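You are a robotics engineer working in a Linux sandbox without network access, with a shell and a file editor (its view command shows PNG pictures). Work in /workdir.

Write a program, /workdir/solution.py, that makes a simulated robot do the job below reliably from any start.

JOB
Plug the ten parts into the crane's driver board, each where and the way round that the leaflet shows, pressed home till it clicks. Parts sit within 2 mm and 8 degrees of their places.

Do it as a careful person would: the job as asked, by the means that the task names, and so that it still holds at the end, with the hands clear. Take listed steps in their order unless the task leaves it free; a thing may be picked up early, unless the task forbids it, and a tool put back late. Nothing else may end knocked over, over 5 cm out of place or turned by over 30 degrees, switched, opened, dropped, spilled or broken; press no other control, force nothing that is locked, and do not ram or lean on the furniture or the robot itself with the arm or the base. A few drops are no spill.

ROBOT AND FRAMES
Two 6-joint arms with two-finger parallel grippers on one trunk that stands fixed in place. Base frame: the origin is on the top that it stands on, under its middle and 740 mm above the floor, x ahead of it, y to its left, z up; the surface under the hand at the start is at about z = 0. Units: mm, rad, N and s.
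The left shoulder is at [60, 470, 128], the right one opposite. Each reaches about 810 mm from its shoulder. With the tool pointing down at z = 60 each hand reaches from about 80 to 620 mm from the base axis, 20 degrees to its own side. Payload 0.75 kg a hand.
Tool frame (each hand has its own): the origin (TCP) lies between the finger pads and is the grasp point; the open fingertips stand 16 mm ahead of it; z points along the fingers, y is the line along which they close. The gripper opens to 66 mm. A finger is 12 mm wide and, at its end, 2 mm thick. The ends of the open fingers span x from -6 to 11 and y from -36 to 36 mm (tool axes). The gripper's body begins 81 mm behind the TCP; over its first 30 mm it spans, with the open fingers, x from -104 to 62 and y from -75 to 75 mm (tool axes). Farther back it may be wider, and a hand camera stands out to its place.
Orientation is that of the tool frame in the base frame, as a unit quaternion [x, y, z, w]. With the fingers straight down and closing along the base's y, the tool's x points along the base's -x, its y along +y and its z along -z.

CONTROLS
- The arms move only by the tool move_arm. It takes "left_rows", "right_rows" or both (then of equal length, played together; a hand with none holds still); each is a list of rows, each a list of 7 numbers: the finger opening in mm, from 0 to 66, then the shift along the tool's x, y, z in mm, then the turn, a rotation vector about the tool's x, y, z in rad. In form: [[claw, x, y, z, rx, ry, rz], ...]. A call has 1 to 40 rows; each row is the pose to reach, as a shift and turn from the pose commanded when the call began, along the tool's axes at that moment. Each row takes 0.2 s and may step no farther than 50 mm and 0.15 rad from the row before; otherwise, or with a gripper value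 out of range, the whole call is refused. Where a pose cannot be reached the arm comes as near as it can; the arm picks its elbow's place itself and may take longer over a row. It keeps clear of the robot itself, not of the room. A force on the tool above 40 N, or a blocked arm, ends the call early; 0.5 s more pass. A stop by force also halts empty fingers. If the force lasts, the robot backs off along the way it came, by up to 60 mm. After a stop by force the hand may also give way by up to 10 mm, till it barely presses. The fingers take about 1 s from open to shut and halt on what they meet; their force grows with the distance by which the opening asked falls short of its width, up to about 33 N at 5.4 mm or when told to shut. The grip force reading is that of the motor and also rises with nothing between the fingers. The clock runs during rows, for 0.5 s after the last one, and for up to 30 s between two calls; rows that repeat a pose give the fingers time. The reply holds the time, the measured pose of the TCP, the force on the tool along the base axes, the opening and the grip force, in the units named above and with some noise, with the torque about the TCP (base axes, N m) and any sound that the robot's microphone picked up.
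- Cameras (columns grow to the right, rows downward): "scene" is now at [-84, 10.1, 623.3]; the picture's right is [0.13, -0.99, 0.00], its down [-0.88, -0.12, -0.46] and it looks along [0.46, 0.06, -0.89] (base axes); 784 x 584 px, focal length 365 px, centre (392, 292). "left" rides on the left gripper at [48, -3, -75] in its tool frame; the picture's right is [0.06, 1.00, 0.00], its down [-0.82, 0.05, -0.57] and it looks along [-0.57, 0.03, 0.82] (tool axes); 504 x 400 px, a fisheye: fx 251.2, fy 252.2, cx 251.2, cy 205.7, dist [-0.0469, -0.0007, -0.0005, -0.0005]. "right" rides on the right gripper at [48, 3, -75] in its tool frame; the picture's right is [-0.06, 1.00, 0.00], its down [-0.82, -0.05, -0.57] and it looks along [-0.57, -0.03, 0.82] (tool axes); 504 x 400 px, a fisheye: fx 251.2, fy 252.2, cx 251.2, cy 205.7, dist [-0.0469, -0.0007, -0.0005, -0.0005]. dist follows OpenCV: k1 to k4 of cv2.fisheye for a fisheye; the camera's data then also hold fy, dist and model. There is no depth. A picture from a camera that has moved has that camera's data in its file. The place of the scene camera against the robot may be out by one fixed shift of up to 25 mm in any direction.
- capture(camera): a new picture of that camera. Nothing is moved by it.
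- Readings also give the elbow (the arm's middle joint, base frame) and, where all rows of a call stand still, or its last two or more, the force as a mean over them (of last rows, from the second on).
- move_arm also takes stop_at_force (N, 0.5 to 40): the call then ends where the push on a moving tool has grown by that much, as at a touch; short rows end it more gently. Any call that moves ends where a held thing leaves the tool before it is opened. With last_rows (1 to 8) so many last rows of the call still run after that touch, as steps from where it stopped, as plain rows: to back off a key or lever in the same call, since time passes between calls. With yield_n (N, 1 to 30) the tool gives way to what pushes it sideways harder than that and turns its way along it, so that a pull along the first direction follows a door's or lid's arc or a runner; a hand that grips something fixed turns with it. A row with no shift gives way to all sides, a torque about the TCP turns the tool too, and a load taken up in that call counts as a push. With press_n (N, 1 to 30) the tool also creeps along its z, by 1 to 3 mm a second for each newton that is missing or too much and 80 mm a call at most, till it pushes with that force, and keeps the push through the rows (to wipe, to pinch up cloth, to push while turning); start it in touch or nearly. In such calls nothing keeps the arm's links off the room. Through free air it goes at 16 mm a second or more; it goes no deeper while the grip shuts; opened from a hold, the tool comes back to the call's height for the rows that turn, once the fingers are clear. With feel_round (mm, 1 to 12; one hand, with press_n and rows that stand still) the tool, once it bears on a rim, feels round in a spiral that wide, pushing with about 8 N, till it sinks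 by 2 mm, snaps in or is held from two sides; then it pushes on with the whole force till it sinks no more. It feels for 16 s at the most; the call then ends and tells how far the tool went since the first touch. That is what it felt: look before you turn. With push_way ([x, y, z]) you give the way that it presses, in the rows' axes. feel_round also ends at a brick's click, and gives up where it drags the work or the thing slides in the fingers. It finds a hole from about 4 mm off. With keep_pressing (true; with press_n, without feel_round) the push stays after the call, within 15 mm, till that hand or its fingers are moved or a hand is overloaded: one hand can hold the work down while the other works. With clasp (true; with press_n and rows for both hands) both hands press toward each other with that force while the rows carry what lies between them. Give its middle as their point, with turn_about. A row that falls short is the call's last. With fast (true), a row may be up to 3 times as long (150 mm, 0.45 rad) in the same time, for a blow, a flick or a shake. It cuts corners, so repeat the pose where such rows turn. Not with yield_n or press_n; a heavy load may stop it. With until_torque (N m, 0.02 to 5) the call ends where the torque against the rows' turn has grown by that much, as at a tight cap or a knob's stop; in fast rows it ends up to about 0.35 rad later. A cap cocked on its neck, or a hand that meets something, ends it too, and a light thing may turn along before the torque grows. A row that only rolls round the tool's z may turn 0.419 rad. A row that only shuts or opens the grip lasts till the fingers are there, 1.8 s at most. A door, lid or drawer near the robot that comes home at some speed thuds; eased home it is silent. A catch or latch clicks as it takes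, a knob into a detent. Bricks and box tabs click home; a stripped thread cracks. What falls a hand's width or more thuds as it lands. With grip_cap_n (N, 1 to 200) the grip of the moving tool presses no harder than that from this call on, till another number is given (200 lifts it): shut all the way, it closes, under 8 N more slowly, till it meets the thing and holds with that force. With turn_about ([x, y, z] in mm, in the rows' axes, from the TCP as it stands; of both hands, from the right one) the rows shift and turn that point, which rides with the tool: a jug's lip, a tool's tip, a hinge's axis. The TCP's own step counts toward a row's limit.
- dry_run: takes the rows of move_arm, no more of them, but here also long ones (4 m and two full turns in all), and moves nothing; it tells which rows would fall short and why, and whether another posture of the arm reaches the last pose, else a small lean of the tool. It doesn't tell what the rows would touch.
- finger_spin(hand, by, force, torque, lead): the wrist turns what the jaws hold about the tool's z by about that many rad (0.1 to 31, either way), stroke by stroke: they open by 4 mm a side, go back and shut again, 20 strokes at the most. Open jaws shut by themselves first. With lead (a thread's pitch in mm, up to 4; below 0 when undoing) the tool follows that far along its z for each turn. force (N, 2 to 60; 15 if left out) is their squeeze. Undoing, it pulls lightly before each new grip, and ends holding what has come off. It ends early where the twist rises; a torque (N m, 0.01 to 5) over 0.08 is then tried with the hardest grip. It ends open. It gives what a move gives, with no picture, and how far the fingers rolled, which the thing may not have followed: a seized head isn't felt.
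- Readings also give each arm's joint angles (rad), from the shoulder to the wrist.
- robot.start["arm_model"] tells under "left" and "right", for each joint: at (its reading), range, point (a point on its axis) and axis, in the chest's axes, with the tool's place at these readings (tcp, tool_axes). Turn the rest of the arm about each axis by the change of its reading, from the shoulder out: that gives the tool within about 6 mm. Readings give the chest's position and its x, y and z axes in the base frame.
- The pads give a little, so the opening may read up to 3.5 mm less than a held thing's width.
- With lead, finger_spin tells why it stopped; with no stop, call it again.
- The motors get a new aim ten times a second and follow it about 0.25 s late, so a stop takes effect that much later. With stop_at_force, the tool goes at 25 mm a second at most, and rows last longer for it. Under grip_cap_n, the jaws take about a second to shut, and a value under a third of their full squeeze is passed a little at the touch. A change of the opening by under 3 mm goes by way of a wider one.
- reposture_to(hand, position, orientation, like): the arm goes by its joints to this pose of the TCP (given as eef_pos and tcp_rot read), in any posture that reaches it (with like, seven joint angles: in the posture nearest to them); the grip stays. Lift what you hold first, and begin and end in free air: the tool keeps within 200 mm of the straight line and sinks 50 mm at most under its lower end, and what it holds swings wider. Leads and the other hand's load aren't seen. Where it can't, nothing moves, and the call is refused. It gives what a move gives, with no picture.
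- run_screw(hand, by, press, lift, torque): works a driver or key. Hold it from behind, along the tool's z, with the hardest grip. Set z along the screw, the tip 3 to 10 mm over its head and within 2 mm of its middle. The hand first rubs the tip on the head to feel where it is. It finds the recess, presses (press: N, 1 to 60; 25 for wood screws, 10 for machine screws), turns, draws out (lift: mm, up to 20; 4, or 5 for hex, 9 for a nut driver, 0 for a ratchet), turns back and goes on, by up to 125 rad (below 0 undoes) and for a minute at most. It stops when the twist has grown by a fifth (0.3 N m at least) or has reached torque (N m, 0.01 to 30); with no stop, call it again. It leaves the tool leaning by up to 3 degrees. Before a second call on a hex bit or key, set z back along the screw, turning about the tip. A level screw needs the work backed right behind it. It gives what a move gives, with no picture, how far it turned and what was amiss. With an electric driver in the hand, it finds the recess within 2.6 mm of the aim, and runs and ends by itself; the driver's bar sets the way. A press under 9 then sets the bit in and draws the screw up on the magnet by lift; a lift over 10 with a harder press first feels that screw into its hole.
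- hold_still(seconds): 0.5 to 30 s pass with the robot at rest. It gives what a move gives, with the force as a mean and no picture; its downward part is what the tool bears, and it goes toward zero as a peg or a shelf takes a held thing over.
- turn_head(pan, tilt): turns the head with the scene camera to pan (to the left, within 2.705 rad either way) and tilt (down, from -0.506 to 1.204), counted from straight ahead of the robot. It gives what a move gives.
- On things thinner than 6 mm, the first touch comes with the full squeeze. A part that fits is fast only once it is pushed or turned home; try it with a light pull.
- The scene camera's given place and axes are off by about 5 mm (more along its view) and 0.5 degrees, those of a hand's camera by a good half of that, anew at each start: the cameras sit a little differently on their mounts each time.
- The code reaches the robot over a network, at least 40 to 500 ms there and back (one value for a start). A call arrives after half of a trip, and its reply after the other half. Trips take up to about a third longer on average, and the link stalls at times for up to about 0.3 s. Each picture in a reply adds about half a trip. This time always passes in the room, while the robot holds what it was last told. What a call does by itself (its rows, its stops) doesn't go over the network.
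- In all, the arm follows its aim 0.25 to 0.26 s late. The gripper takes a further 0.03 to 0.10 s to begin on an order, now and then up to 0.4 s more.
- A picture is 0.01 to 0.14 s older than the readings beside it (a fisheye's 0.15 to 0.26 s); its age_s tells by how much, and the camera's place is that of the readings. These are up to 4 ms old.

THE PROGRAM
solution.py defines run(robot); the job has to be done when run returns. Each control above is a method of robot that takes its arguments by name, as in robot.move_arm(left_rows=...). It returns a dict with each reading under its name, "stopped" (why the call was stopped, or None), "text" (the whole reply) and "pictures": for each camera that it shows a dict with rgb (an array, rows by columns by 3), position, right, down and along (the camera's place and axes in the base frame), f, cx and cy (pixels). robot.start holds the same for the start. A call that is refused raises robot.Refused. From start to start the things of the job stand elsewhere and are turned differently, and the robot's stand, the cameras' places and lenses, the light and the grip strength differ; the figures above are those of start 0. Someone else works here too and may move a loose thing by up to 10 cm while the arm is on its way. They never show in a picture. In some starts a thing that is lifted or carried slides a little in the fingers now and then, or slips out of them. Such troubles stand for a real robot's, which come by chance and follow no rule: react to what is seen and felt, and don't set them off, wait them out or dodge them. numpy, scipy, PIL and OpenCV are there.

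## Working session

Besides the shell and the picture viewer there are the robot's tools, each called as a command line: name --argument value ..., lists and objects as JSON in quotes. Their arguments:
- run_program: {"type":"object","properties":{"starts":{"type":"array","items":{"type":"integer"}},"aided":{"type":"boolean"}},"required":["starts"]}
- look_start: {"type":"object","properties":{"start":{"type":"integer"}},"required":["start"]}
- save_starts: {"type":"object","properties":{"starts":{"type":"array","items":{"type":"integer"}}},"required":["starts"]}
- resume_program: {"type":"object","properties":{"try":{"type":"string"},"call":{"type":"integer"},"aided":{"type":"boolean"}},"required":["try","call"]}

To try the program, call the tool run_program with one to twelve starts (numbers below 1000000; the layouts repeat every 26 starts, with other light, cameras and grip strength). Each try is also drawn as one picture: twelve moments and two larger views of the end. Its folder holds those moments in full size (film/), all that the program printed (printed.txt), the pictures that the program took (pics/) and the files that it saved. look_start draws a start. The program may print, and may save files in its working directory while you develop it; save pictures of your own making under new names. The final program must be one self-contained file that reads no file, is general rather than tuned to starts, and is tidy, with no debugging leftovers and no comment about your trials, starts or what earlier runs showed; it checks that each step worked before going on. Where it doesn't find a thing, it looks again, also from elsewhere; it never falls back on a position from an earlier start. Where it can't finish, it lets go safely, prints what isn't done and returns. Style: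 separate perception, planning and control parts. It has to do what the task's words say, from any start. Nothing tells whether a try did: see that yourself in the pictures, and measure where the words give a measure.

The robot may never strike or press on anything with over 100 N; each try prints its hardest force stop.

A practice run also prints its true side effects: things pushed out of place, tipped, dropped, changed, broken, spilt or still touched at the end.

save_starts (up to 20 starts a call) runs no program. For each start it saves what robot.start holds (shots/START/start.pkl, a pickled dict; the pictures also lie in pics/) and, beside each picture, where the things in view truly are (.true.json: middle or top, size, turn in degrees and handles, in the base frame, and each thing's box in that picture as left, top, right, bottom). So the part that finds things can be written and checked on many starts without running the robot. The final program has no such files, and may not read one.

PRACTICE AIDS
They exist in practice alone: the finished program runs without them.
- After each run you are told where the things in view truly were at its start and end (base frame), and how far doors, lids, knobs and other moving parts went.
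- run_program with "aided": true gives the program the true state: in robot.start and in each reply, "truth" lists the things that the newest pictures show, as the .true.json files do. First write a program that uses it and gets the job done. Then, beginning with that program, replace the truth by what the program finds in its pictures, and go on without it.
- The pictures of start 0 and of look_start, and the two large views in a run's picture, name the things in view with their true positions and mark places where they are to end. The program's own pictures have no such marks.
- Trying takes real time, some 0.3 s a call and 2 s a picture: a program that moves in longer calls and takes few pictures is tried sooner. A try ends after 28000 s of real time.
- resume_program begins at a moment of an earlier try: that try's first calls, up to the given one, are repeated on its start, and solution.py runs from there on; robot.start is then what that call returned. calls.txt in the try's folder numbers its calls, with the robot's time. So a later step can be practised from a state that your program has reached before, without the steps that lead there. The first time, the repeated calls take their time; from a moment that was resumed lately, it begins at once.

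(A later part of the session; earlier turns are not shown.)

```bash
cd /workdir && cat src/13_hand_model.py src/20_picture.py src/21_table.py src/22_board.py
```

```text
# ---- The hand (in the tool's frame) ----------------------------------------------------

FINGER_TIP = np.array([3.0, 0.0, 15.8])  # midway between the ends of the fingers
FINGER_CUTS = np.array([  # z; least and most x; inner and outer y, beyond half the opening
    (-81, -36, 30, 7.5, 30), (-55, -30, 29, 7, 29.5), (-42, -24.3, 21, 5.8, 27),
    (-30, -19.7, 18.3, 4.6, 22), (15.8, -2.2, 8.2, 0, 1.5)])
HAND_BLOCKS = (((36, -12, -95), (62, 12, -68)), ((-40, -75, -115), (40, 75, -81)),
               ((-104, -35, -130), (-40, 35, -83)), ((-50, -45, -235), (50, 45, -115)))
FINGER_HALF = 5.2  # half the width of a finger's end
WIDE_OPEN, RELEASE = 66.0, 7.0  # the full opening, and how far the fingers open on the board


def finger_sections(opening, levels):
    """The corners of both fingers' sections at those z (2 x levels x 4 x 3)."""
    back, front, inner, outer = (np.interp(levels, FINGER_CUTS[:, 0], cut) for cut in FINGER_CUTS.T[1:])
    one = np.array([(x, y + opening / 2, levels) for x in (back, front) for y in (inner, outer)])
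    return one.transpose(2, 0, 1) * np.reshape([(1, 1, 1), (1, -1, 1)], (2, 1, 1, 3))


def box_surface(low, high, spacing):
    grid = np.array(list(itertools.product(*(
        np.linspace(a, b, int(np.ceil((b - a) / spacing)) + 1) for a, b in zip(low, high)))))
    return grid[box_distance(grid, np.array(low), np.array(high)) > -1e-6]


HAND_BODY = np.concatenate([box_surface(low, high, 22) for low, high in HAND_BLOCKS])


def hand_points(opening, load=None):
    """Points on the surface of the hand and its load, and the room that each should be left."""
    corners = finger_sections(opening, FINGER_TIP[2] - np.r_[0:24:4, 24:96:9])
    fingers = np.concatenate([corners, (corners[:, :, :2] + corners[:, :, 2:]) / 2], 2).reshape(-1, 3)
    points = np.concatenate([fingers, HAND_BODY] + ([] if load is None else [load]))
    return points, np.interp(norm(points - FINGER_TIP), (20, 110, 200), (0.5, 7, 15))


OPEN_HAND = hand_points(WIDE_OPEN)


# ======================================================================================
# Perception
# ======================================================================================

def chroma(rgb):
    """The logarithms of red over green and of green over blue."""
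    return -np.diff(np.log(np.asarray(rgb, np.float32) + 4))


class Picture:
    """One picture with its lens. `pose` is the best known pose of the camera."""

    def __init__(self, data, gains=1.0):
        self.rgb = np.rint(data["rgb"] * gains).astype(np.uint8)
        self.burnt = data["rgb"][..., 0] > 247
        self.focal = np.array([data["f"], data.get("fy", data["f"])])
        self.centre = np.array([data["cx"], data["cy"]])
        self.bend = np.r_[np.array(data["dist"])[::-1], 1] if data.get("model") == "fisheye" else None
        axes = np.array([data["right"], data["down"], data["along"]]).T
        self.read_pose = pose(rot(rotvec(axes)), data["position"])
        self.pose = self.read_pose
        self.hidden = np.zeros(self.rgb.shape[:2], np.uint8)  # where the own fingers are

    def pixels(self, points):
        """Where points in the camera's frame show."""
        if self.bend is None:
            return points[..., :2] / np.maximum(points[..., 2:], 1e-3) * self.focal + self.centre
        off_axis = norm(points[..., :2]) + 1e-9
        angle = np.arctan2(off_axis, points[..., 2])
        scale = angle * np.polyval(self.bend, np.minimum(angle, 1.5) ** 2) / off_axis
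        return points[..., :2] * scale[..., None] * self.focal + self.centre

    def rays(self, pixels):
        """The directions of pixels in the camera's frame."""
        flat = (np.asarray(pixels, float) - self.centre) / self.focal
        radius = norm(flat)
        angle = np.arctan(radius)
        if self.bend is not None:
            for _ in range(7):
                angle = radius / np.polyval(self.bend, angle ** 2)
        return np.concatenate([unit(flat) * np.sin(angle)[..., None], np.cos(angle)[..., None]], -1)

    def on_level(self, pixels, height):
        """Where the rays of pixels meet the level plane at that height."""
        rays = self.rays(pixels) @ self.pose[:3, :3].T
        return self.pose[:3, 3] + rays * (height - self.pose[2, 3]) / np.minimum(rays[..., 2:], -1e-3)

    def shows(self, pixels, border=2):
        """Which pixels lie inside the picture's frame and circle, and clear of the fingers."""
        size = np.array(self.rgb.shape[1::-1])
        inside = np.all((pixels > border) & (pixels < size - 1 - border), -1)
        if self.bend is not None:
            inside &= norm((pixels - self.centre) / self.focal) < 0.97
        at = np.clip(np.rint(pixels), 0, size - 1).astype(int)
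        return inside & (self.hidden[at[..., 1], at[..., 0]] == 0)

    def motion(self, thing_in_camera, points):
        """Pixels of a thing's points, and how they move with a nudge of the thing (n x 2 x 6)."""
        seen = apply(thing_in_camera, points)
        pixels = self.pixels(seen)
        slide = (self.pixels(seen[:, None] + 0.01 * thing_in_camera[:3, :3].T) - pixels[:, None]) * 100
        slide = slide.transpose(0, 2, 1)
        return pixels, np.concatenate([slide, np.cross(points[:, None], slide)], 2)


def sample(image, pixels, how=cv2.INTER_LINEAR):
    """Image values at an (n x m x 2) array of pixels."""
    return cv2.remap(image, pixels.astype(np.float32), None, how, borderMode=cv2.BORDER_REPLICATE)


def white_balance(data):
    """The gains that take a camera's colour cast out, going by the wood that it shows."""
    picture = Picture(data)
    table = np.stack(np.meshgrid(np.arange(70, 640, 5), np.arange(-420, 260, 5), [0]), -1)[:, :, 0]
    pixels = picture.pixels(apply(invert(picture.pose), table))
    rgb = sample(cv2.blur(picture.rgb, (3, 3)), pixels)[picture.shows(pixels)]
    casts = chroma(rgb[(rgb.max(1) < 248) & (rgb[:, 1] > 70)]) - WOOD_CHROMA
    casts = casts[norm(casts) < 0.25]
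    cast = np.zeros(2)
    if len(casts) > 300:
        cast = np.median(casts[casts[:, 1] > np.percentile(casts[:, 1], 85) - 0.15], axis=0)
    gains = np.exp([-cast[0], 0, cast[1]])
    return gains / gains.max()


# ---- The table as a whole --------------------------------------------------------------

def tint(rgb):
    """Red less green and green less blue, as shares of the brightness."""
    rgb = np.asarray(rgb, np.float32)
    return -np.diff(rgb) / (rgb.max(-1, keepdims=True) + 8)


def ramp(values, zero, one):
    return np.clip((values - zero) / (one - zero), 0, 1)


def disc(diameter):
    return cv2.getStructuringElement(cv2.MORPH_ELLIPSE, (int(diameter) | 1,) * 2)


def opened(mask, diameter):
    return cv2.morphologyEx(mask.astype(np.uint8), cv2.MORPH_OPEN, disc(diameter)) > 0


def grown(mask, diameter):
    return cv2.dilate(mask.astype(np.uint8), disc(diameter)) > 0


def patches(mask, least=1):
    """The connected patches of a mask with at least so many cells, the largest first."""
    _, labels, stats, _ = cv2.connectedComponentsWithStats(mask.astype(np.uint8))
    sizes = stats[1:, cv2.CC_STAT_AREA]
    return (labels == label + 1 for label in np.argsort(-sizes) if sizes[label] >= least)


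class TableView:
    """A picture flattened onto the table: what is wood, what is mat, and what lies on them."""

    CELL = 2.0
    HUES = {  # per kind: the middle and half width of its hue in degrees, least saturation, area
        PROCESSOR: (220, 22, 0.2, 650), AMPLIFIER: (0, 16, 0.3, 170), DISPLAY: (282, 28, 0.17, 400),
        FUSE: (53, 11, 0.15, 250), SHORT_PLUG: (120, 42, 0.18, 250), LONG_PLUG: (120, 42, 0.18, 400),
        RELAY: (24, 11, 0.5, 700)}

    def __init__(self, picture, low=(-30, -560), high=(730, 560), height=8.0):
        xs, ys = (np.arange(a, b, self.CELL) for a, b in zip(low, high))
        self.picture = picture
        self.places = np.stack(np.broadcast_arrays(xs[:, None], ys[None], height), -1)
        pixels = picture.pixels(apply(invert(picture.pose), self.places))
        self.seen = picture.shows(pixels)
        self.rgb = sample(cv2.GaussianBlur(picture.rgb, (0, 0), 0.6), pixels)
        self.hue, self.saturation, value = cv2.split(cv2.cvtColor(self.rgb.astype(np.float32), cv2.COLOR_RGB2HSV))
        self.chroma = chroma(self.rgb)
        red, yellow = np.moveaxis(self.chroma, 2, 0)
        burnt = sample(picture.burnt.astype(np.float32), pixels) > 0.2
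        wooden = self.seen & (np.abs(yellow - 0.38) < 0.22) & (red < 0.4) & ((red > 0.08) | burnt)
        self.light = value / (np.median(value[wooden]) if wooden.mean() > 0.05 else np.percentile(value, 75) + 1)
        self.wood = wooden & (self.light > 0.45)
        self.pale = self.seen & (np.abs(yellow - 0.04) < 0.12) & (np.abs(red - 0.15) < 0.25) & (self.light > 0.72)
        self.pink = self.seen & (np.abs(yellow - 0.04) < 0.12) & (np.abs(red - 0.27) < 0.12) & (self.light > 0.55)
        self.bulky = opened(~self.wood & ~self.pink & ~(self.pale & burnt), 50 / self.CELL)
        around = cv2.medianBlur(self.rgb, 35)
        unlike_around = ramp(norm(self.chroma - chroma(around)), 0.04, 0.12)
        unlike_table = ramp(box_distance(self.chroma, np.array([0.2, 0.0]), np.array([0.28, 0.42])), 0.07, 0.14)
        self.odd = np.maximum(unlike_around * unlike_table, ramp(value / (around.max(2) + 1.0), 0.65, 0.5))
        self.odd *= self.seen & ~grown(self.bulky, 3)

    def covered_by(self, block, margin=0.0):
        frame, low, high = block
        return box_distance(apply(invert(frame), self.places)[..., :2], low[:2], high[:2]) < margin

    def behind(self, blocks, margin):
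        """The cells that those boxes hide from the camera."""
        hidden = np.zeros(self.seen.size, bool)
        for frame, low, high in blocks:
            hidden |= hidden_by(apply(invert(frame), self.places.reshape(-1, 3)),
                                (invert(frame) @ self.picture.pose)[:3, 3], [low - margin], [high + margin])
        return hidden.reshape(self.seen.shape)

    def changed_since(self, earlier):
        """How much each cell has changed since an earlier picture of the same camera."""
        pixels = self.picture.pixels(apply(invert(self.picture.pose), self.places))
        before = sample(cv2.GaussianBlur(earlier.rgb, (0, 0), 0.6), pixels).astype(np.float32)
        before *= np.median((self.rgb[self.wood] + 1.0) / (before[self.wood] + 1), axis=0)
        return ramp(norm(self.rgb - before), 18, 40) * self.seen

    def _area(self, share, spread):
        """The square mm of a map's cells round each cell."""
        return cv2.GaussianBlur(share.astype(np.float32), (0, 0), spread / self.CELL) * 2 * np.pi * spread ** 2

    def _coloured(self, kind):
        hue, half, least, _ = self.HUES[kind]
        return (ramp(np.abs((self.hue - hue + 180) % 360 - 180), half + 3, half - 3)
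                * ramp(self.saturation, least, least + 0.12))

    def likeness(self, kind, odd):
        """For each cell how much it looks like the middle of such a part, from 0 to about 1."""
        def compact(share, full):
            spread = 0.35 * np.sqrt(full) + 2
            return np.tanh(2.5 * (self._area(odd * share, spread) - self._area(odd * share, 2.5 * spread) / 4) / full)

        def rivals(*kinds):
            return self._area(odd * sum(map(self._coloured, kinds)), 11) / 120

        dark = ramp(self.light, 0.6, 0.45) * ramp(self.saturation, 0.6, 0.45)
        if kind is KNOB:
            grey = ramp(self.saturation, 0.2, 0.12) * ramp(self.light, 0.35, 0.5) * ramp(self.light, 1.25, 1.0)
            return compact(grey, 400) - rivals(PROCESSOR, AMPLIFIER, DISPLAY) - self._area(self.light < 0.35, 14) / 300
        likeness = compact(self._coloured(kind), self.HUES[kind][3])
        if kind in (SHORT_PLUG, LONG_PLUG):
            size = cv2.dilate(self._area(odd * self._coloured(kind), 18), disc(15))
            likeness *= 1 - 0.5 * (ramp(size, 200, 500) if kind is SHORT_PLUG else ramp(size, 500, 200))
        elif kind is AMPLIFIER:  # from below it is dark
            likeness = np.maximum(likeness, 0.6 * compact(dark, 350)) - rivals(DISPLAY, PROCESSOR, LONG_PLUG)
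            likeness -= np.maximum(rivals(RELAY) - 0.5, 0) / 2
        elif kind is FUSE:  # the display has a yellow tab
            likeness -= rivals(DISPLAY)
        return likeness

    def sightings(self, kind, odd, least=0.15):
        """Places where such a part may lie, with their likeness, the likeliest first."""
        likeness = self.likeness(kind, odd)
        peaks = (likeness >= cv2.dilate(likeness, disc(24 / self.CELL))) & (likeness > least)
        return sorted(zip(self.places[peaks], likeness[peaks]), key=lambda sighting: -sighting[1])

    def _box_round(self, mask, height, inset=0.0):
        centre, size, angle = cv2.minAreaRect(self.places[mask][:, :2].astype(np.float32))
        half = np.maximum(np.divide(size, 2) - inset, 2)
        return pose(rot(Z * angle * DEG), (*centre, 0)), np.r_[-half, 0], np.r_[half, height]

    def small_things(self, odd):
        """Boxes round the small things that stand out."""
        return [self._box_round(patch, 26, 2) for patch in patches(opened(odd > 0.6, 3), 110 / self.CELL ** 2)]

    def heap(self):
        """Boxes for the blue cloth, which is highest in its middle."""
        blue = opened((np.abs(self.hue - 208) < 22) & (self.saturation > 0.25), 22 / self.CELL)
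        cloth = next(patches(blue, 5000 / self.CELL ** 2), blue & False)
        inside = cv2.distanceTransform(cloth.astype(np.uint8), cv2.DIST_L2, 3) * self.CELL
        some = np.s_[::12, ::12]
        return cloth, [(pose(shift=(*place[:2], 0)), np.array([-12, -12, 0]), np.array([12, 12, min(1.6 * depth, 90)]))
                       for place, depth in zip(self.places[some].reshape(-1, 3), inside[some].ravel()) if depth > 12]

    def mat(self):
        """The pose of the pink mat's top, or None."""
        for mask in (self.pink | self.pale, self.pink):
            for patch in patches(opened(mask, 16 / self.CELL), 2 * MAT_HALF.prod() / self.CELL ** 2):
                frame, _, half = self._box_round(patch, 0)
                if np.abs(half[:2] - MAT_HALF).max() < 16:
                    return frame @ pose(rot(Z * 90 * DEG * (half[1] > half[0])), Z * MAT_TOP)
        return None

    def leaflet(self, elsewhere):
        """The cells that the leaflet hides, and the leaflet as a slab that leans back from its foot."""
        paper = grown(opened(self.pale & ~self.pink & ~elsewhere, 8 / self.CELL), 3)
        patch = next(patches(paper & (self.places[..., 0] > 380) & (self.places[..., 0] < 660)), paper)
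        columns = np.flatnonzero(patch.any(0))
        foot = self.places[patch.argmax(0)[columns], columns, :2]
        if len(foot) < 100:
            return patch & False, []
        votes = []
        for yaw in np.arange(-15, 15.1, 0.5) * DEG:
            ahead, aside = (foot @ rot(Z * yaw)[:2, :2]).T
            on_line = np.abs(ahead - np.median(ahead)) < 3
            votes.append((on_line.sum(), yaw, np.median(ahead), aside[on_line].min(initial=0), aside[on_line].max(initial=0)))
        _, yaw, ahead, right, left = max(votes)
        frame = pose(rot(Z * yaw)) @ pose(shift=(ahead + 4, 0, 0))
        ahead, aside, _ = np.moveaxis(apply(invert(frame), self.places), 2, 0)
        spread = 1 + np.maximum(ahead, 0) / 900
        hidden = (ahead > -8) & (aside > right * spread - 8) & (aside < left * spread + 8)
        return hidden, [(frame @ pose(rot(Y * LEAFLET_LEAN)), np.array([0, right, 0]), np.array([40, left, 330]))]


# ---- The board -----------------------------------------------------------------------

class BoardFinder:
    """Measures the board's pose in a picture by its white print."""

    MARGIN = 30  # mm round the board in flattened views

    def __init__(self):
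        width, height = (2 * BOARD_HALF * PRINT_SCALE + 1).astype(int)
        bits = np.unpackbits(np.frombuffer(zlib.decompress(base64.b64decode(PRINTED_WORDS)), np.uint8))
        ink = np.pad(bits[:width * height].reshape(height, width), self.MARGIN * PRINT_SCALE)
        ink = ink.astype(np.float32)
        rows, columns = np.indices(ink.shape)
        for column, row in self._cell(np.array(PRINTED_DOTS)):
            ink += 0.8 * np.clip(PRINT_SCALE + 0.5 - np.hypot(columns - column, rows - row), 0, 1)
        self.ink = cv2.GaussianBlur(ink, (0, 0), 1.8)
        self.marks = ([(np.array(at, float), (7, 3.5)) for at in WORD_PATCHES]
                      + [(np.array(at), (2.5, 2.5)) for at in PRINTED_DOTS])

    def _cell(self, points):
        return (points * [1, -1] + BOARD_HALF + self.MARGIN) * PRINT_SCALE

    @staticmethod
    def _flatten(picture, grey, board_in_camera, centre, half, scale=PRINT_SCALE):
        """The bright strokes of a piece of the board, as seen from straight above."""
        xs, ys = (np.arange(-round(h * scale), round(h * scale) + 1) / scale for h in half)
        grid = np.stack(np.broadcast_arrays(centre[0] + xs[None], centre[1] - ys[:, None], 0), -1)
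        flat = sample(grey, picture.pixels(apply(board_in_camera, grid)), cv2.INTER_CUBIC)
        return cv2.morphologyEx(flat, cv2.MORPH_TOPHAT, np.ones((int(5 * scale) | 1,) * 2, np.uint8))

    def _match(self, picture, grey, board_in_camera, marks, reach, least):
        """Board points, their pixels and their match scores."""
        found = []
        for at, half in marks:
            size = tuple(2 * round(h * PRINT_SCALE) + 1 for h in half)
            template = cv2.getRectSubPix(self.ink, size, tuple(self._cell(at)))
            flat = self._flatten(picture, grey, board_in_camera, at, np.add(half, reach))
            scores = cv2.matchTemplate(flat, template, cv2.TM_CCOEFF_NORMED)
            _, best, _, (i, j) = cv2.minMaxLoc(scores)
            if best > least and flat.max() > 12 and 0 < min(i, j) and max(i, j) < len(scores) - 1:
                cell = np.array([i + peak_offset(*scores[j, i - 1:i + 2]),
                                 j + peak_offset(*scores[j - 1:j + 2, i])])
                seen = at + (cell - len(scores) // 2) * [1, -1] / PRINT_SCALE
                found.append([*at, 0, *picture.pixels(apply(board_in_camera, [*seen, 0])), best])
        found = np.reshape(found, (-1, 6))
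        return found[:, :3], found[:, 3:5], found[:, 5]

    def search(self, picture, board_in_camera):
        """A rough pose near the guess, within the margin and some degrees, and its score."""
        grey = picture.rgb.min(2).astype(np.float32)
        edge = self.MARGIN * PRINT_SCALE
        template = cv2.GaussianBlur(self.ink, (0, 0), 5)[edge:-edge:PRINT_SCALE, edge:-edge:PRINT_SCALE]
        best = (-1, board_in_camera)
        for turn, depth in itertools.product(np.arange(-9, 10, 3) * DEG, (0.94, 1, 1.06)):
            guess = pose(board_in_camera[:3, :3] @ rot(Z * turn), board_in_camera[:3, 3] * depth)
            flat = self._flatten(picture, grey, guess, (0, 0), BOARD_HALF + self.MARGIN, 1)
            scores = cv2.matchTemplate(cv2.GaussianBlur(flat, (0, 0), 1), template, cv2.TM_CCOEFF_NORMED)
            _, score, _, (i, j) = cv2.minMaxLoc(scores)
            if score > best[0]:
                best = (score, guess @ pose(shift=(i - self.MARGIN, self.MARGIN - j, 0)))
        return best[1], best[0]

    def measure(self, picture, guess, doubt=(5, 3 * DEG), blocks=(), reach=6):
        """The board's pose in the camera, with the points and pixels that bear it out, or None.

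        `doubt` tells how far the camera may be from the guess, `blocks` are boxes (pose on the
        board, low corner, high corner) that may hide the print.
        """
        grey = picture.rgb.min(2).astype(np.float32)
        trust = np.repeat(0.15 / np.array(doubt), 3)
        board_in_camera = guess
        corners = np.array([[[*(at + np.multiply(half, side)), 0] for side in
                             ((-1, -1), (-1, 1), (1, -1), (1, 1), (0, 0))] for at, half in self.marks])
        for radius, least in ((reach, 0.62), (1.5, 0.7), (1, 0.75)):
            clear = picture.shows(picture.pixels(apply(board_in_camera, corners)), 0)
            for frame, low, high in blocks:
                clear &= ~hidden_by(apply(invert(frame), corners.reshape(-1, 3)),
                                    invert(board_in_camera @ frame)[:3, 3], [low], [high]).reshape(-1, 5)
            marks = [mark for mark, free in zip(self.marks, clear.all(1))
                     if free and (radius < 3.5 or mark[1][0] > 3)]
            points, pixels, scores = self._match(picture, grey, board_in_camera, marks, radius, least)
            if len(points) < 3:
                return None
            for spread in np.geomspace(2 * radius, 0.25 * radius, 7):
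                shown, motion = picture.motion(board_in_camera, points)
                miss = norm(pixels - shown)
                weight = np.repeat((scores - 0.5) * 2.5 / np.hypot(1, miss / spread), 2)
                camera = invert(board_in_camera)
                lever = np.block([[EYE, np.cross(EYE, camera[:3, 3]).T], [0 * EYE, EYE]])
                back = lever @ difference(board_in_camera, guess)
                step = np.linalg.lstsq(np.r_[motion.reshape(-1, 6) * weight[:, None], lever * trust[:, None]],
                                       np.r_[(pixels - shown).ravel() * weight, back * trust], rcond=None)[0]
                board_in_camera = board_in_camera @ nudge(step)
        good = miss < 0.5
        if good.sum() < max(4, 0.6 * len(good)):
            return None
        return board_in_camera, points[good], pixels[good]


def rough_board(picture):
    """The board's pose from the largest green patch, up to a half turn, or None."""
    red, green, blue = cv2.GaussianBlur(picture.rgb, (0, 0), 1).astype(float).transpose(2, 0, 1)
    mask = ((green > 1.35 * red + 5) & (green > 1.05 * blue)).astype(np.uint8)
    mask = cv2.morphologyEx(mask, cv2.MORPH_CLOSE, np.ones((3, 3), np.uint8))
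    outlines = cv2.findContours(mask, cv2.RETR_EXTERNAL, cv2.CHAIN_APPROX_NONE)[0]
    for outline in sorted(outlines, key=cv2.contourArea, reverse=True)[:3]:
        points = picture.on_level(outline[:, 0], BOARD_TOP)[:, :2].astype(np.float32)
        centre, size, angle = cv2.minAreaRect(points)
        if np.allclose(sorted(size, reverse=True), 2 * BOARD_HALF, atol=22):
            return pose(rot(Z * (angle + 90 * (size[1] > size[0])) * DEG), [*centre, BOARD_TOP])
    return None
```

```bash
cd /workdir && cat src/23_calibration.py src/24_parts.py
```

```text
# ---- Calibration -----------------------------------------------------------------------

class Calibration:
    """The true poses of a hand and its camera, from readings that are a little off.

    The errors are the six joint zeros, the seat of the arm, the mount of the camera, and where
    on the table the board was taken to lie. They are fitted to views of the board.
    """

    def __init__(self, kinematics, read_mount):
        self.kinematics, self.read_mount = kinematics, read_mount
        self.reset(np.eye(4), False)

    def reset(self, board, board_is_known):
        seat, lie = ((8, 8, 2.5, 0.008, 0.008, 0.01), (0.01, 0.01, 1e-5)) if board_is_known else (
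            (5, 5, 2.5, 0.008, 0.008, 0.006), (15, 15, 0.03))
        self.doubt = np.r_[[0.008] * 3, [0.04] * 3, seat, 4, 4, 7, [0.018] * 3, lie]
        self.first_board, self.views = board, []
        self._take(np.zeros(len(self.doubt)))

    def _take(self, errors):
        """Adopts errors, given as multiples of their doubts."""
        self.errors = errors
        self.zeros, seat, mount, lie = np.split(errors * self.doubt, [6, 12, 18])
        shoulder = pose(shift=self.kinematics.shoulder)
        self.seat = shoulder @ nudge(seat) @ invert(shoulder)
        self.mount = self.read_mount @ nudge(mount)
        self.board = self.first_board @ pose(rot(Z * lie[2]), (*lie[:2], 0))

    def tool(self, q):
        return self.seat @ self.kinematics.forward(q + self.zeros)

    def joints(self, tool):
        return self.kinematics.inverse(invert(self.seat) @ tool) - self.zeros

    def lever(self, q):
        """How far the fingers' ends sink for each rad that the shoulder turns."""
        reach = apply(self.tool(q), FINGER_TIP) - self.kinematics.shoulder
        return max(reach @ [np.cos(q[0]), np.sin(q[0]), 0], 100)

    def joints_of(self, picture):
        return self.kinematics.inverse(picture.read_pose @ invert(self.read_mount))

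    def _rates(self, function):
        """A function of the errors, and how it changes with them."""
        errors, changed = self.errors, []
        for step in np.eye(len(errors)):
            self._take(errors + 1e-3 * step)
            changed.append(function())
        self._take(errors)
        value = function()
        return value, np.moveaxis(changed - value, 0, -1) * 1e3

    def _misses(self):
        return np.concatenate([
            picture.pixels(apply(invert(self.tool(q) @ self.mount) @ self.board, points)) - pixels
            for q, picture, points, pixels in self.views]).ravel()

    def add_view(self, picture, points, pixels):
        """Fits the errors anew with a view of these board points. Gives the misfit in pixels."""
        self.views.append((self.joints_of(picture), picture, points, pixels))
        for _ in range(3):
            miss, rates = self._rates(self._misses)
            self._take(self.errors - np.linalg.lstsq(
                np.r_[rates * 2, np.eye(len(self.errors))], np.r_[miss * 2, self.errors], rcond=None)[0])
        return np.sqrt(np.mean(self._misses() ** 2))

    def most_telling(self, postures, count):
        """The indices of those postures whose views together tell most about the errors."""
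        def seen():
            return [invert(self.tool(q) @ self.mount) @ self.board for q in postures]
        before = seen()
        rates = self._rates(lambda: np.array([difference(a, b) for a, b in zip(before, seen())]))[1]
        blur = np.array([norm(frame[:3, 3]) / 200 for frame in before]) ** 2
        rates /= blur[:, None, None] * np.repeat([0.3, 0.003], 3)[:, None]
        gains, known, chosen = rates.transpose(0, 2, 1) @ rates, np.eye(len(self.errors)), []
        for _ in range(min(count, len(postures))):
            chosen.append(np.argmax(np.linalg.slogdet(known + gains)[1]))
            known, gains[chosen[-1]] = known + gains[chosen[-1]], 0
        return chosen


def finger_mask(picture, mount, opening):
    """Where the own fingers are in a picture from the hand."""
    mask = np.zeros(picture.rgb.shape[:2], np.uint8)
    for finger in picture.pixels(apply(invert(mount), finger_sections(opening, np.linspace(15.8, -81, 14)))):
        for near, far in zip(finger, finger[1:]):
            cv2.fillConvexPoly(mask, cv2.convexHull(np.rint(np.r_[near, far]).astype(np.int32)), 1)
    return cv2.dilate(mask, np.ones((3, 3), np.uint8))


# ---- A part from close by --------------------------------------------------------------

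TINT_BINS = 48
TINT_GRID = np.stack(np.meshgrid(*[np.linspace(-1, 1, 2 * TINT_BINS + 1)] * 2), -1)


def tint_density(tints, own):
    """How likely tints are on a surface of its own tint, which gloss may pale."""
    strength = norm(np.array(own))
    if strength < 0.1:
        return np.exp(-0.5 * (norm(tints - own) / 0.07) ** 2) * 12
    along = tints @ unit(np.array(own))
    across = tints @ unit(np.array([-own[1], own[0]]))
    paling = np.interp(along / strength, (0.1, 0.3, 0.6, 0.8, 1.25, 1.5), (0, 0.15, 0.5, 1, 1, 0))
    return np.exp(-0.5 * (across / 0.08) ** 2) * paling * 8


def edge_profiles(image, pixels, normals, reach):
    """Offsets along the normals, in half pixels, and the image's values there."""
    offsets = np.arange(-2 * reach - 4, 2 * reach + 5) / 2
    lines = pixels[:, None] + offsets[:, None] * normals[:, None]
    aside = normals[:, None, ::-1] * [0.7, -0.7]
    return offsets, (sample(image, lines + aside) + sample(image, lines - aside)) / 2


def strongest_steps(offsets, steps, merit):
    """For each profile the offset, size and merit of the best local maximum of its steps."""
    peaks = (steps[:, 1:-1] >= steps[:, :-2]) & (steps[:, 1:-1] > steps[:, 2:])
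    merit = merit[:, 1:-1] * peaks
    rows, best = np.arange(len(steps)), merit.argmax(1)
    fine = peak_offset(*(steps[rows, best + k] for k in range(3)))
    return offsets[best + 1] + fine / 2, steps[rows, best + 1], merit[rows, best]


class PartView:
    """The piece of a picture round one part, and how each pixel suits the part's looks.

    Poses are given in any frame in which `camera` is the camera's pose.
    """

    FINE = 3  # drawing cells per pixel

    def __init__(self, picture, camera, kind, near, slack=10):
        self.picture, self.kind, self.to_camera = picture, kind, invert(camera)
        middle = apply(self.to_camera, near)
        self.scale = picture.focal[0] / norm(middle)
        half = self.scale * (kind.shape.radius + slack) + 6
        size = np.array(picture.rgb.shape[1::-1])
        self.origin = np.clip(picture.pixels(middle) - half, 0, size - 16).astype(int)
        end = np.clip(picture.pixels(middle) + half, self.origin + 16, size).astype(int)
        window = np.s_[self.origin[1]:end[1], self.origin[0]:end[0]]
        self.rgb = picture.rgb[window].astype(np.float32)
        self.open = picture.hidden[window] == 0
        self.suits = self._suits() * self.open
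        self.body = (self.suits[BODY] + self.open) / 2
        self.layers = np.dstack([cv2.GaussianBlur(self.rgb, (0, 0), 0.5), self.body]).astype(np.float32)

    def _suits(self):
        soft = cv2.GaussianBlur(self.rgb, (0, 0), 0.7)
        tints, light = tint(soft), soft.max(2)
        rim = np.ones(light.shape, bool)
        inset = min(light.shape) // 7
        rim[inset:-inset, inset:-inset] = False
        cells = np.rint((tints + 1) * TINT_BINS).astype(int)
        around = np.zeros(TINT_GRID.shape[:2], np.float32)
        np.add.at(around, (cells[rim][:, 1], cells[rim][:, 0]), TINT_BINS ** 2 / rim.sum())
        around = 0.9 * cv2.GaussianBlur(around, (0, 0), 1.2) + 0.1 * cv2.GaussianBlur(around, (0, 0), 3)
        around = around[cells[..., 1], cells[..., 0]] + 0.15
        body, tab, grey = (1 - around / (around + tint_density(tints, own))
                           for own in (self.kind.tint, FUSE.tint, KNOB.tint))
        level = np.percentile(light[rim], 70)
        ripple = np.abs(light - cv2.medianBlur(light.astype(np.uint8), 7)) / (light + 30)
        busy = ramp(cv2.GaussianBlur(ripple, (0, 0), 1.5), 0.012, 0.05)
        if self.kind is KNOB:  # its bare metal mirrors the grey room above and, dimly, the floor
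            dim = ramp(light / (cv2.morphologyEx(light, cv2.MORPH_CLOSE, disc(26 * self.scale)) + 1), 0.88, 0.7)
            grey = np.maximum(grey, dim * ramp(norm(tints - KNOB.tint), 0.14, 0.07))
            body, metal = np.maximum(grey, 0.4 * dim), np.maximum(grey, dim)
            dark = ramp(light / (cv2.morphologyEx(light, cv2.MORPH_CLOSE, disc(9 * self.scale)) + 1), 0.9, 0.6)
            ribs, dark = metal * (0.4 + 0.6 * busy), 2.5 * dark - 0.8
        else:
            ribs, metal = body, np.maximum(grey, busy * (1 - body))
            dark = np.maximum(ramp(light / level, 0.55, 0.25), 0.7 * grey) * (1 - body)
        return np.array([0 * body, 2 * body - 1, 1.5 * ribs - 0.6, 1.1 * dark - 0.5, 0.7 * metal - 0.25,
                         1.2 * busy * (1 - body) - 0.5, 2 * tab - 1])

    def draw(self, part):
        """The look of each pixel if the part has that pose."""
        in_camera = self.to_camera @ part
        pieces = self.kind.shape.far_to_near(invert(in_camera)[:3, 3])
        corners = self.picture.pixels(apply(in_camera, np.concatenate([p.corners for p in pieces])))
        corners = np.rint(((corners - self.origin) * self.FINE + self.FINE // 2) * 8).astype(np.int32)
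        looks = np.zeros(np.multiply(self.open.shape, self.FINE), np.uint8)
        for piece in pieces:
            own, corners = corners[:len(piece.corners)], corners[len(piece.corners):]
            cv2.fillConvexPoly(looks, cv2.convexHull(own), piece.look, shift=3)
        return looks[self.FINE // 2::self.FINE, self.FINE // 2::self.FINE]

    def cover(self, looks):
        """How well the drawn looks suit the picture, in square mm."""
        return np.take_along_axis(self.suits, looks[None], 0).sum() / self.scale ** 2

    def area(self, part):
        return (1 + np.sum((self.draw(part) != AIR) & self.open)) / self.scale ** 2

    def slide(self, part):
        """The part moved sideways, at its height, to where it suits best; and its cover there."""
        looks = self.draw(part)
        x, y, width, height = cv2.boundingRect(np.ascontiguousarray(looks))
        if width == 0:
            return part, -np.inf
        looks = looks[y:y + height, x:x + width]
        cover = sum(cv2.matchTemplate(self.suits[look].astype(np.float32), (looks == look).astype(np.float32),
                                      cv2.TM_CCORR) for look in np.unique(looks) if look != AIR)
        _, best, _, at = cv2.minMaxLoc(cover)
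        camera, middle = invert(self.to_camera), apply(part, self.kind.shape.centre)
        ray = camera[:3, :3] @ self.picture.rays(self.picture.pixels(apply(self.to_camera, middle)) + at - (x, y))
        there = camera[:3, 3] + ray * (middle[2] - camera[2, 3]) / ray[2]
        return shifted(part, there - middle), best / self.scale ** 2

    def edges(self, part, reach):
        """Seeks the part's edges in the picture.

        Returns how far each was found from its place (pixels), how that changes with a nudge of
        the part, a weight, and the clarity of the edge.
        """
        shape, in_camera = self.kind.shape, self.to_camera @ part
        index, front = shape.visible_edges(invert(in_camera)[:3, 3])
        pixels, motion = self.picture.motion(in_camera, shape.points[index])
        along = np.einsum("nij,nj->ni", motion[..., :3], shape.along[index])
        normals = unit(along[:, ::-1] * [1, -1])
        rates = np.einsum("ni,nij->nj", normals, motion)
        widths = np.where(front, np.abs(np.einsum("nj,nfj->nf", rates[:, :3], shape.extents[index])), 99).min(1)
        local = pixels - self.origin
        sides = sample(np.ascontiguousarray(self.draw(part)), local[:, None] + [[-1.3], [1.3]] * normals[:, None],
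                       cv2.INTER_NEAREST)
        crease = front.all(1)
        weight = np.where(crease, 0.7 * (widths > 3), np.where((widths > 0.7) & (widths < 3.5), 0.5, 1))
        weight *= np.where(np.isin(sides, (BODY, RIBS)).any(1), 1, 0.6 * ~crease) * (sides != PINS).all(1).clip(0.4)
        weight *= np.minimum(norm(along) / self.scale + 0.2, 1) * self.picture.shows(pixels)

        offsets, values = edge_profiles(self.layers, local, normals, reach)
        colour, body = values[..., :3], values[..., 3]
        steps = norm(colour[:, 4:-2] - colour[:, 2:-4])
        relative = steps / (colour[:, 3:-3].max(2) + 40)
        wanted = (sides == BODY) + 0.5 * (sides == RIBS)
        fitting = (1 - np.abs(body[:, :-6] - wanted[:, :1])) * (1 - np.abs(body[:, 6:] - wanted[:, 1:]))
        nearness = np.exp(-0.5 * (offsets[3:-3] / reach) ** 2)
        clarity = relative / (relative + 0.06) * (0.25 + 0.75 * np.sqrt(fitting.clip(0)))
        miss, _, merit = strongest_steps(offsets[3:-3], steps, clarity * nearness)
        return miss, rates, weight, merit

    def score(self, part):
        """How well the pose explains the picture, by area and by edges, in square mm."""
        miss, _, weight, clarity = self.edges(part, 1.5)
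        return self.cover(self.draw(part)) + 3 * np.sum(weight * (clarity * np.exp(-(miss / 0.9) ** 2) - 0.2))


def fit_part(views, part, pull, reaches=(5, 3, 2, 1.5)):
    """Refines a part's pose on its edges. `pull(pose)` gives residuals of what else is known."""
    for reach in reaches:
        miss, rates, weight, clarity = map(np.concatenate, zip(*(v.edges(part, reach) for v in views)))
        known = pull(part)
        known_rates = np.array([pull(part @ nudge(1e-4 * axis)) - known for axis in np.eye(6)]).T * 1e4
        damping = np.diag([0.3] * 3 + [6.0] * 3)
        step = np.zeros(6)
        for spread in (reach, reach / 2, reach / 3, reach / 4):
            trust = weight * clarity / np.hypot(1, (miss - rates @ step) / spread)
            step = np.linalg.lstsq(np.r_[rates * trust[:, None], known_rates, damping],
                                   np.r_[miss * trust, -known, np.zeros(6)], rcond=None)[0]
        part = part @ nudge(step)
    return part


def resting(kind, guess, up, level):
    """The pull toward lying as high as the guess, and with that axis as there to within that angle."""
    return lambda part: np.r_[(part - guess)[:3, :3] @ up / level,
                              kind.middle(part - guess)[2] / (1.5 + 20 * level)]


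def staying(kind, part, shifts, turns):
    """The pull toward a pose, to within those shifts and turns along the outer frame's axes."""
    return lambda moved: np.r_[(kind.middle(moved) - kind.middle(part)) / shifts,
                               rotvec(moved[:3, :3] @ part[:3, :3].T) / turns]


def mean_score(views, part):
    return np.mean([view.score(part) for view in views])


def certainty(views, part):
    """The score as a share of the part's area in the pictures."""
    return mean_score(views, part) / np.mean([view.area(part) for view in views])


def locate_part(views, floor, keep=7):
    """The poses that a part lying on that floor may have, each with its score."""
    kind, guesses = views[0].kind, []
    for up in kind.ups:
        for yaw in np.arange(0, 360 / (kind.turns if up[2] else 1), 15) * DEG:
            guesses.append((*views[0].slide(floor @ kind.lying(up, yaw, 0 * Z)), up))
    chosen = []
    for guess, _, up in sorted(guesses, key=lambda g: -g[1]):
        if len(chosen) < keep and all(kind.apart(guess, other) > 25 * DEG for other, _ in chosen):
            chosen.append((guess, up))
    found = []
    for guess, up in chosen:
        level = fit_part(views, guess, resting(kind, guess, up, 0.7 * DEG), (5, 3, 2))
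        leaning = fit_part(views, level, resting(kind, guess, up, 13 * DEG), (5, 4, 3, 2, 1.5))
        found += [(mean_score(views, level) * (1 if floor[2, 2] == 1 else 0.93), level),
                  (mean_score(views, leaning) * 0.95, leaning)]
    return found


def identify_part(pictures, kind, near, floors):
    """A loose part's pose and views, and by what share that beats the best other reading."""
    def readings(sort):
        views = [PartView(picture, picture.pose, sort, near, slack) for picture in pictures]
        return views, sorted((found for floor in floors for found in locate_part(views, floor)),
                             key=lambda found: -found[0])

    slack = 12
    views, found = readings(kind)
    best, part = found[0]
    rivals = [score for score, other in found if kind.apart(part, other) > 35 * DEG]
    if kind in (SHORT_PLUG, LONG_PLUG):
        rivals.append(readings(LONG_PLUG if kind is SHORT_PLUG else SHORT_PLUG)[1][0][0])
    return part, views, (best - max(rivals, default=0)) / max(best, 1)


def relocate_part(picture, kind, part):
    """The pose of a part that should still lie as it did, and how certain that is."""
    view = PartView(picture, picture.pose, kind, kind.middle(part), 8)
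    pull = staying(kind, part, (3, 3, 0.4), np.array([0.5, 0.5, 3]) * DEG)
    found = max((fit_part([view], start, pull) for start in (part, view.slide(part)[0])), key=view.score)
    return found, certainty([view], found)


def neighbours_of(views, part):
    """Boxes round the other small things near a part: what stands out in all its pictures."""
    kind, odd, own = views[0].kind, 1, True
    middle = kind.middle(part)
    for picture in (view.picture for view in views):
        table = TableView(picture, middle[:2] - 80, middle[:2] + 79, kind.bottom(part) + 5)
        outline = picture.on_level(picture.pixels(apply(invert(picture.pose) @ part, kind.shape.corners)),
                                   table.places[0, 0, 2])
        cells = np.rint((outline - table.places[0, 0])[:, 1::-1] / table.CELL).astype(np.int32)
        behind = grown(cv2.fillConvexPoly(np.zeros(table.odd.shape, np.uint8), cv2.convexHull(cells), 1), 5)
        odd, own = np.minimum(odd, np.where(behind | ~table.seen, 1, table.odd)), own & (behind | ~table.seen)
    return table.small_things(odd * ~own)


def locate_held(picture, mount, kind, expected, sure):
    """The pose in the hand of a gripped part, and how certain that is.

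    The fingers centre and square the part; within their plane it may have slid and turned.
    """
    closing = max(np.r_[expected[:3, :2].T, -expected[:3, :2].T], key=lambda axis: axis[1])
    waist = apply(expected, Z * kind.waist)
    expected = shifted(turned(expected, swing(closing, Y), waist), -waist * Y)
    view = PartView(picture, mount, kind, kind.middle(expected), 9)
    pull = staying(kind, expected, (1.5, 1, 0.6) if sure else (4, 1, 3), np.array([0.7, 2 if sure else 10, 1]) * DEG)
    starts = [expected] if sure else [
        shifted(turned(expected, rot(Y * turn * DEG), waist), (x, 0, z))
        for x, z, turn in itertools.product((-3, 0, 3), (-2, 2), (-12, 0, 12))]
    held = max((fit_part([view], start, pull) for start in starts), key=view.score)
    return held, certainty([view], held)


def judge_seat(picture, kind, seat):
    """Whether a part looks as if it sits home in its seat, and whether it looks turned about."""
    def reading(way_round):
        pull = staying(kind, way_round, (0.5, 0.5, 3), np.array([3, 3, 2]) * DEG)
        return max((fit_part([view], shifted(way_round, Z * lift), pull) for lift in (0, 3, 6)), key=view.score)

    view = PartView(picture, picture.pose, kind, kind.middle(seat), 8)
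    part = reading(seat)
    sure = certainty([view], part)
    turned_about = kind.turns == 1 and certainty([view], reading(seat @ HALF_TURN)) > max(sure + 0.1, 0.3)
    trace("seat", (part - seat)[:3, 3], turn_angle(part, seat) / DEG, sure, certainty([view], reading(seat @ HALF_TURN)), part=part, kind=kind)  # dev
    return sure > 0.15 and abs((part - seat)[2, 3]) < 2.5 and turn_angle(part, seat) < 7 * DEG, turned_about
```

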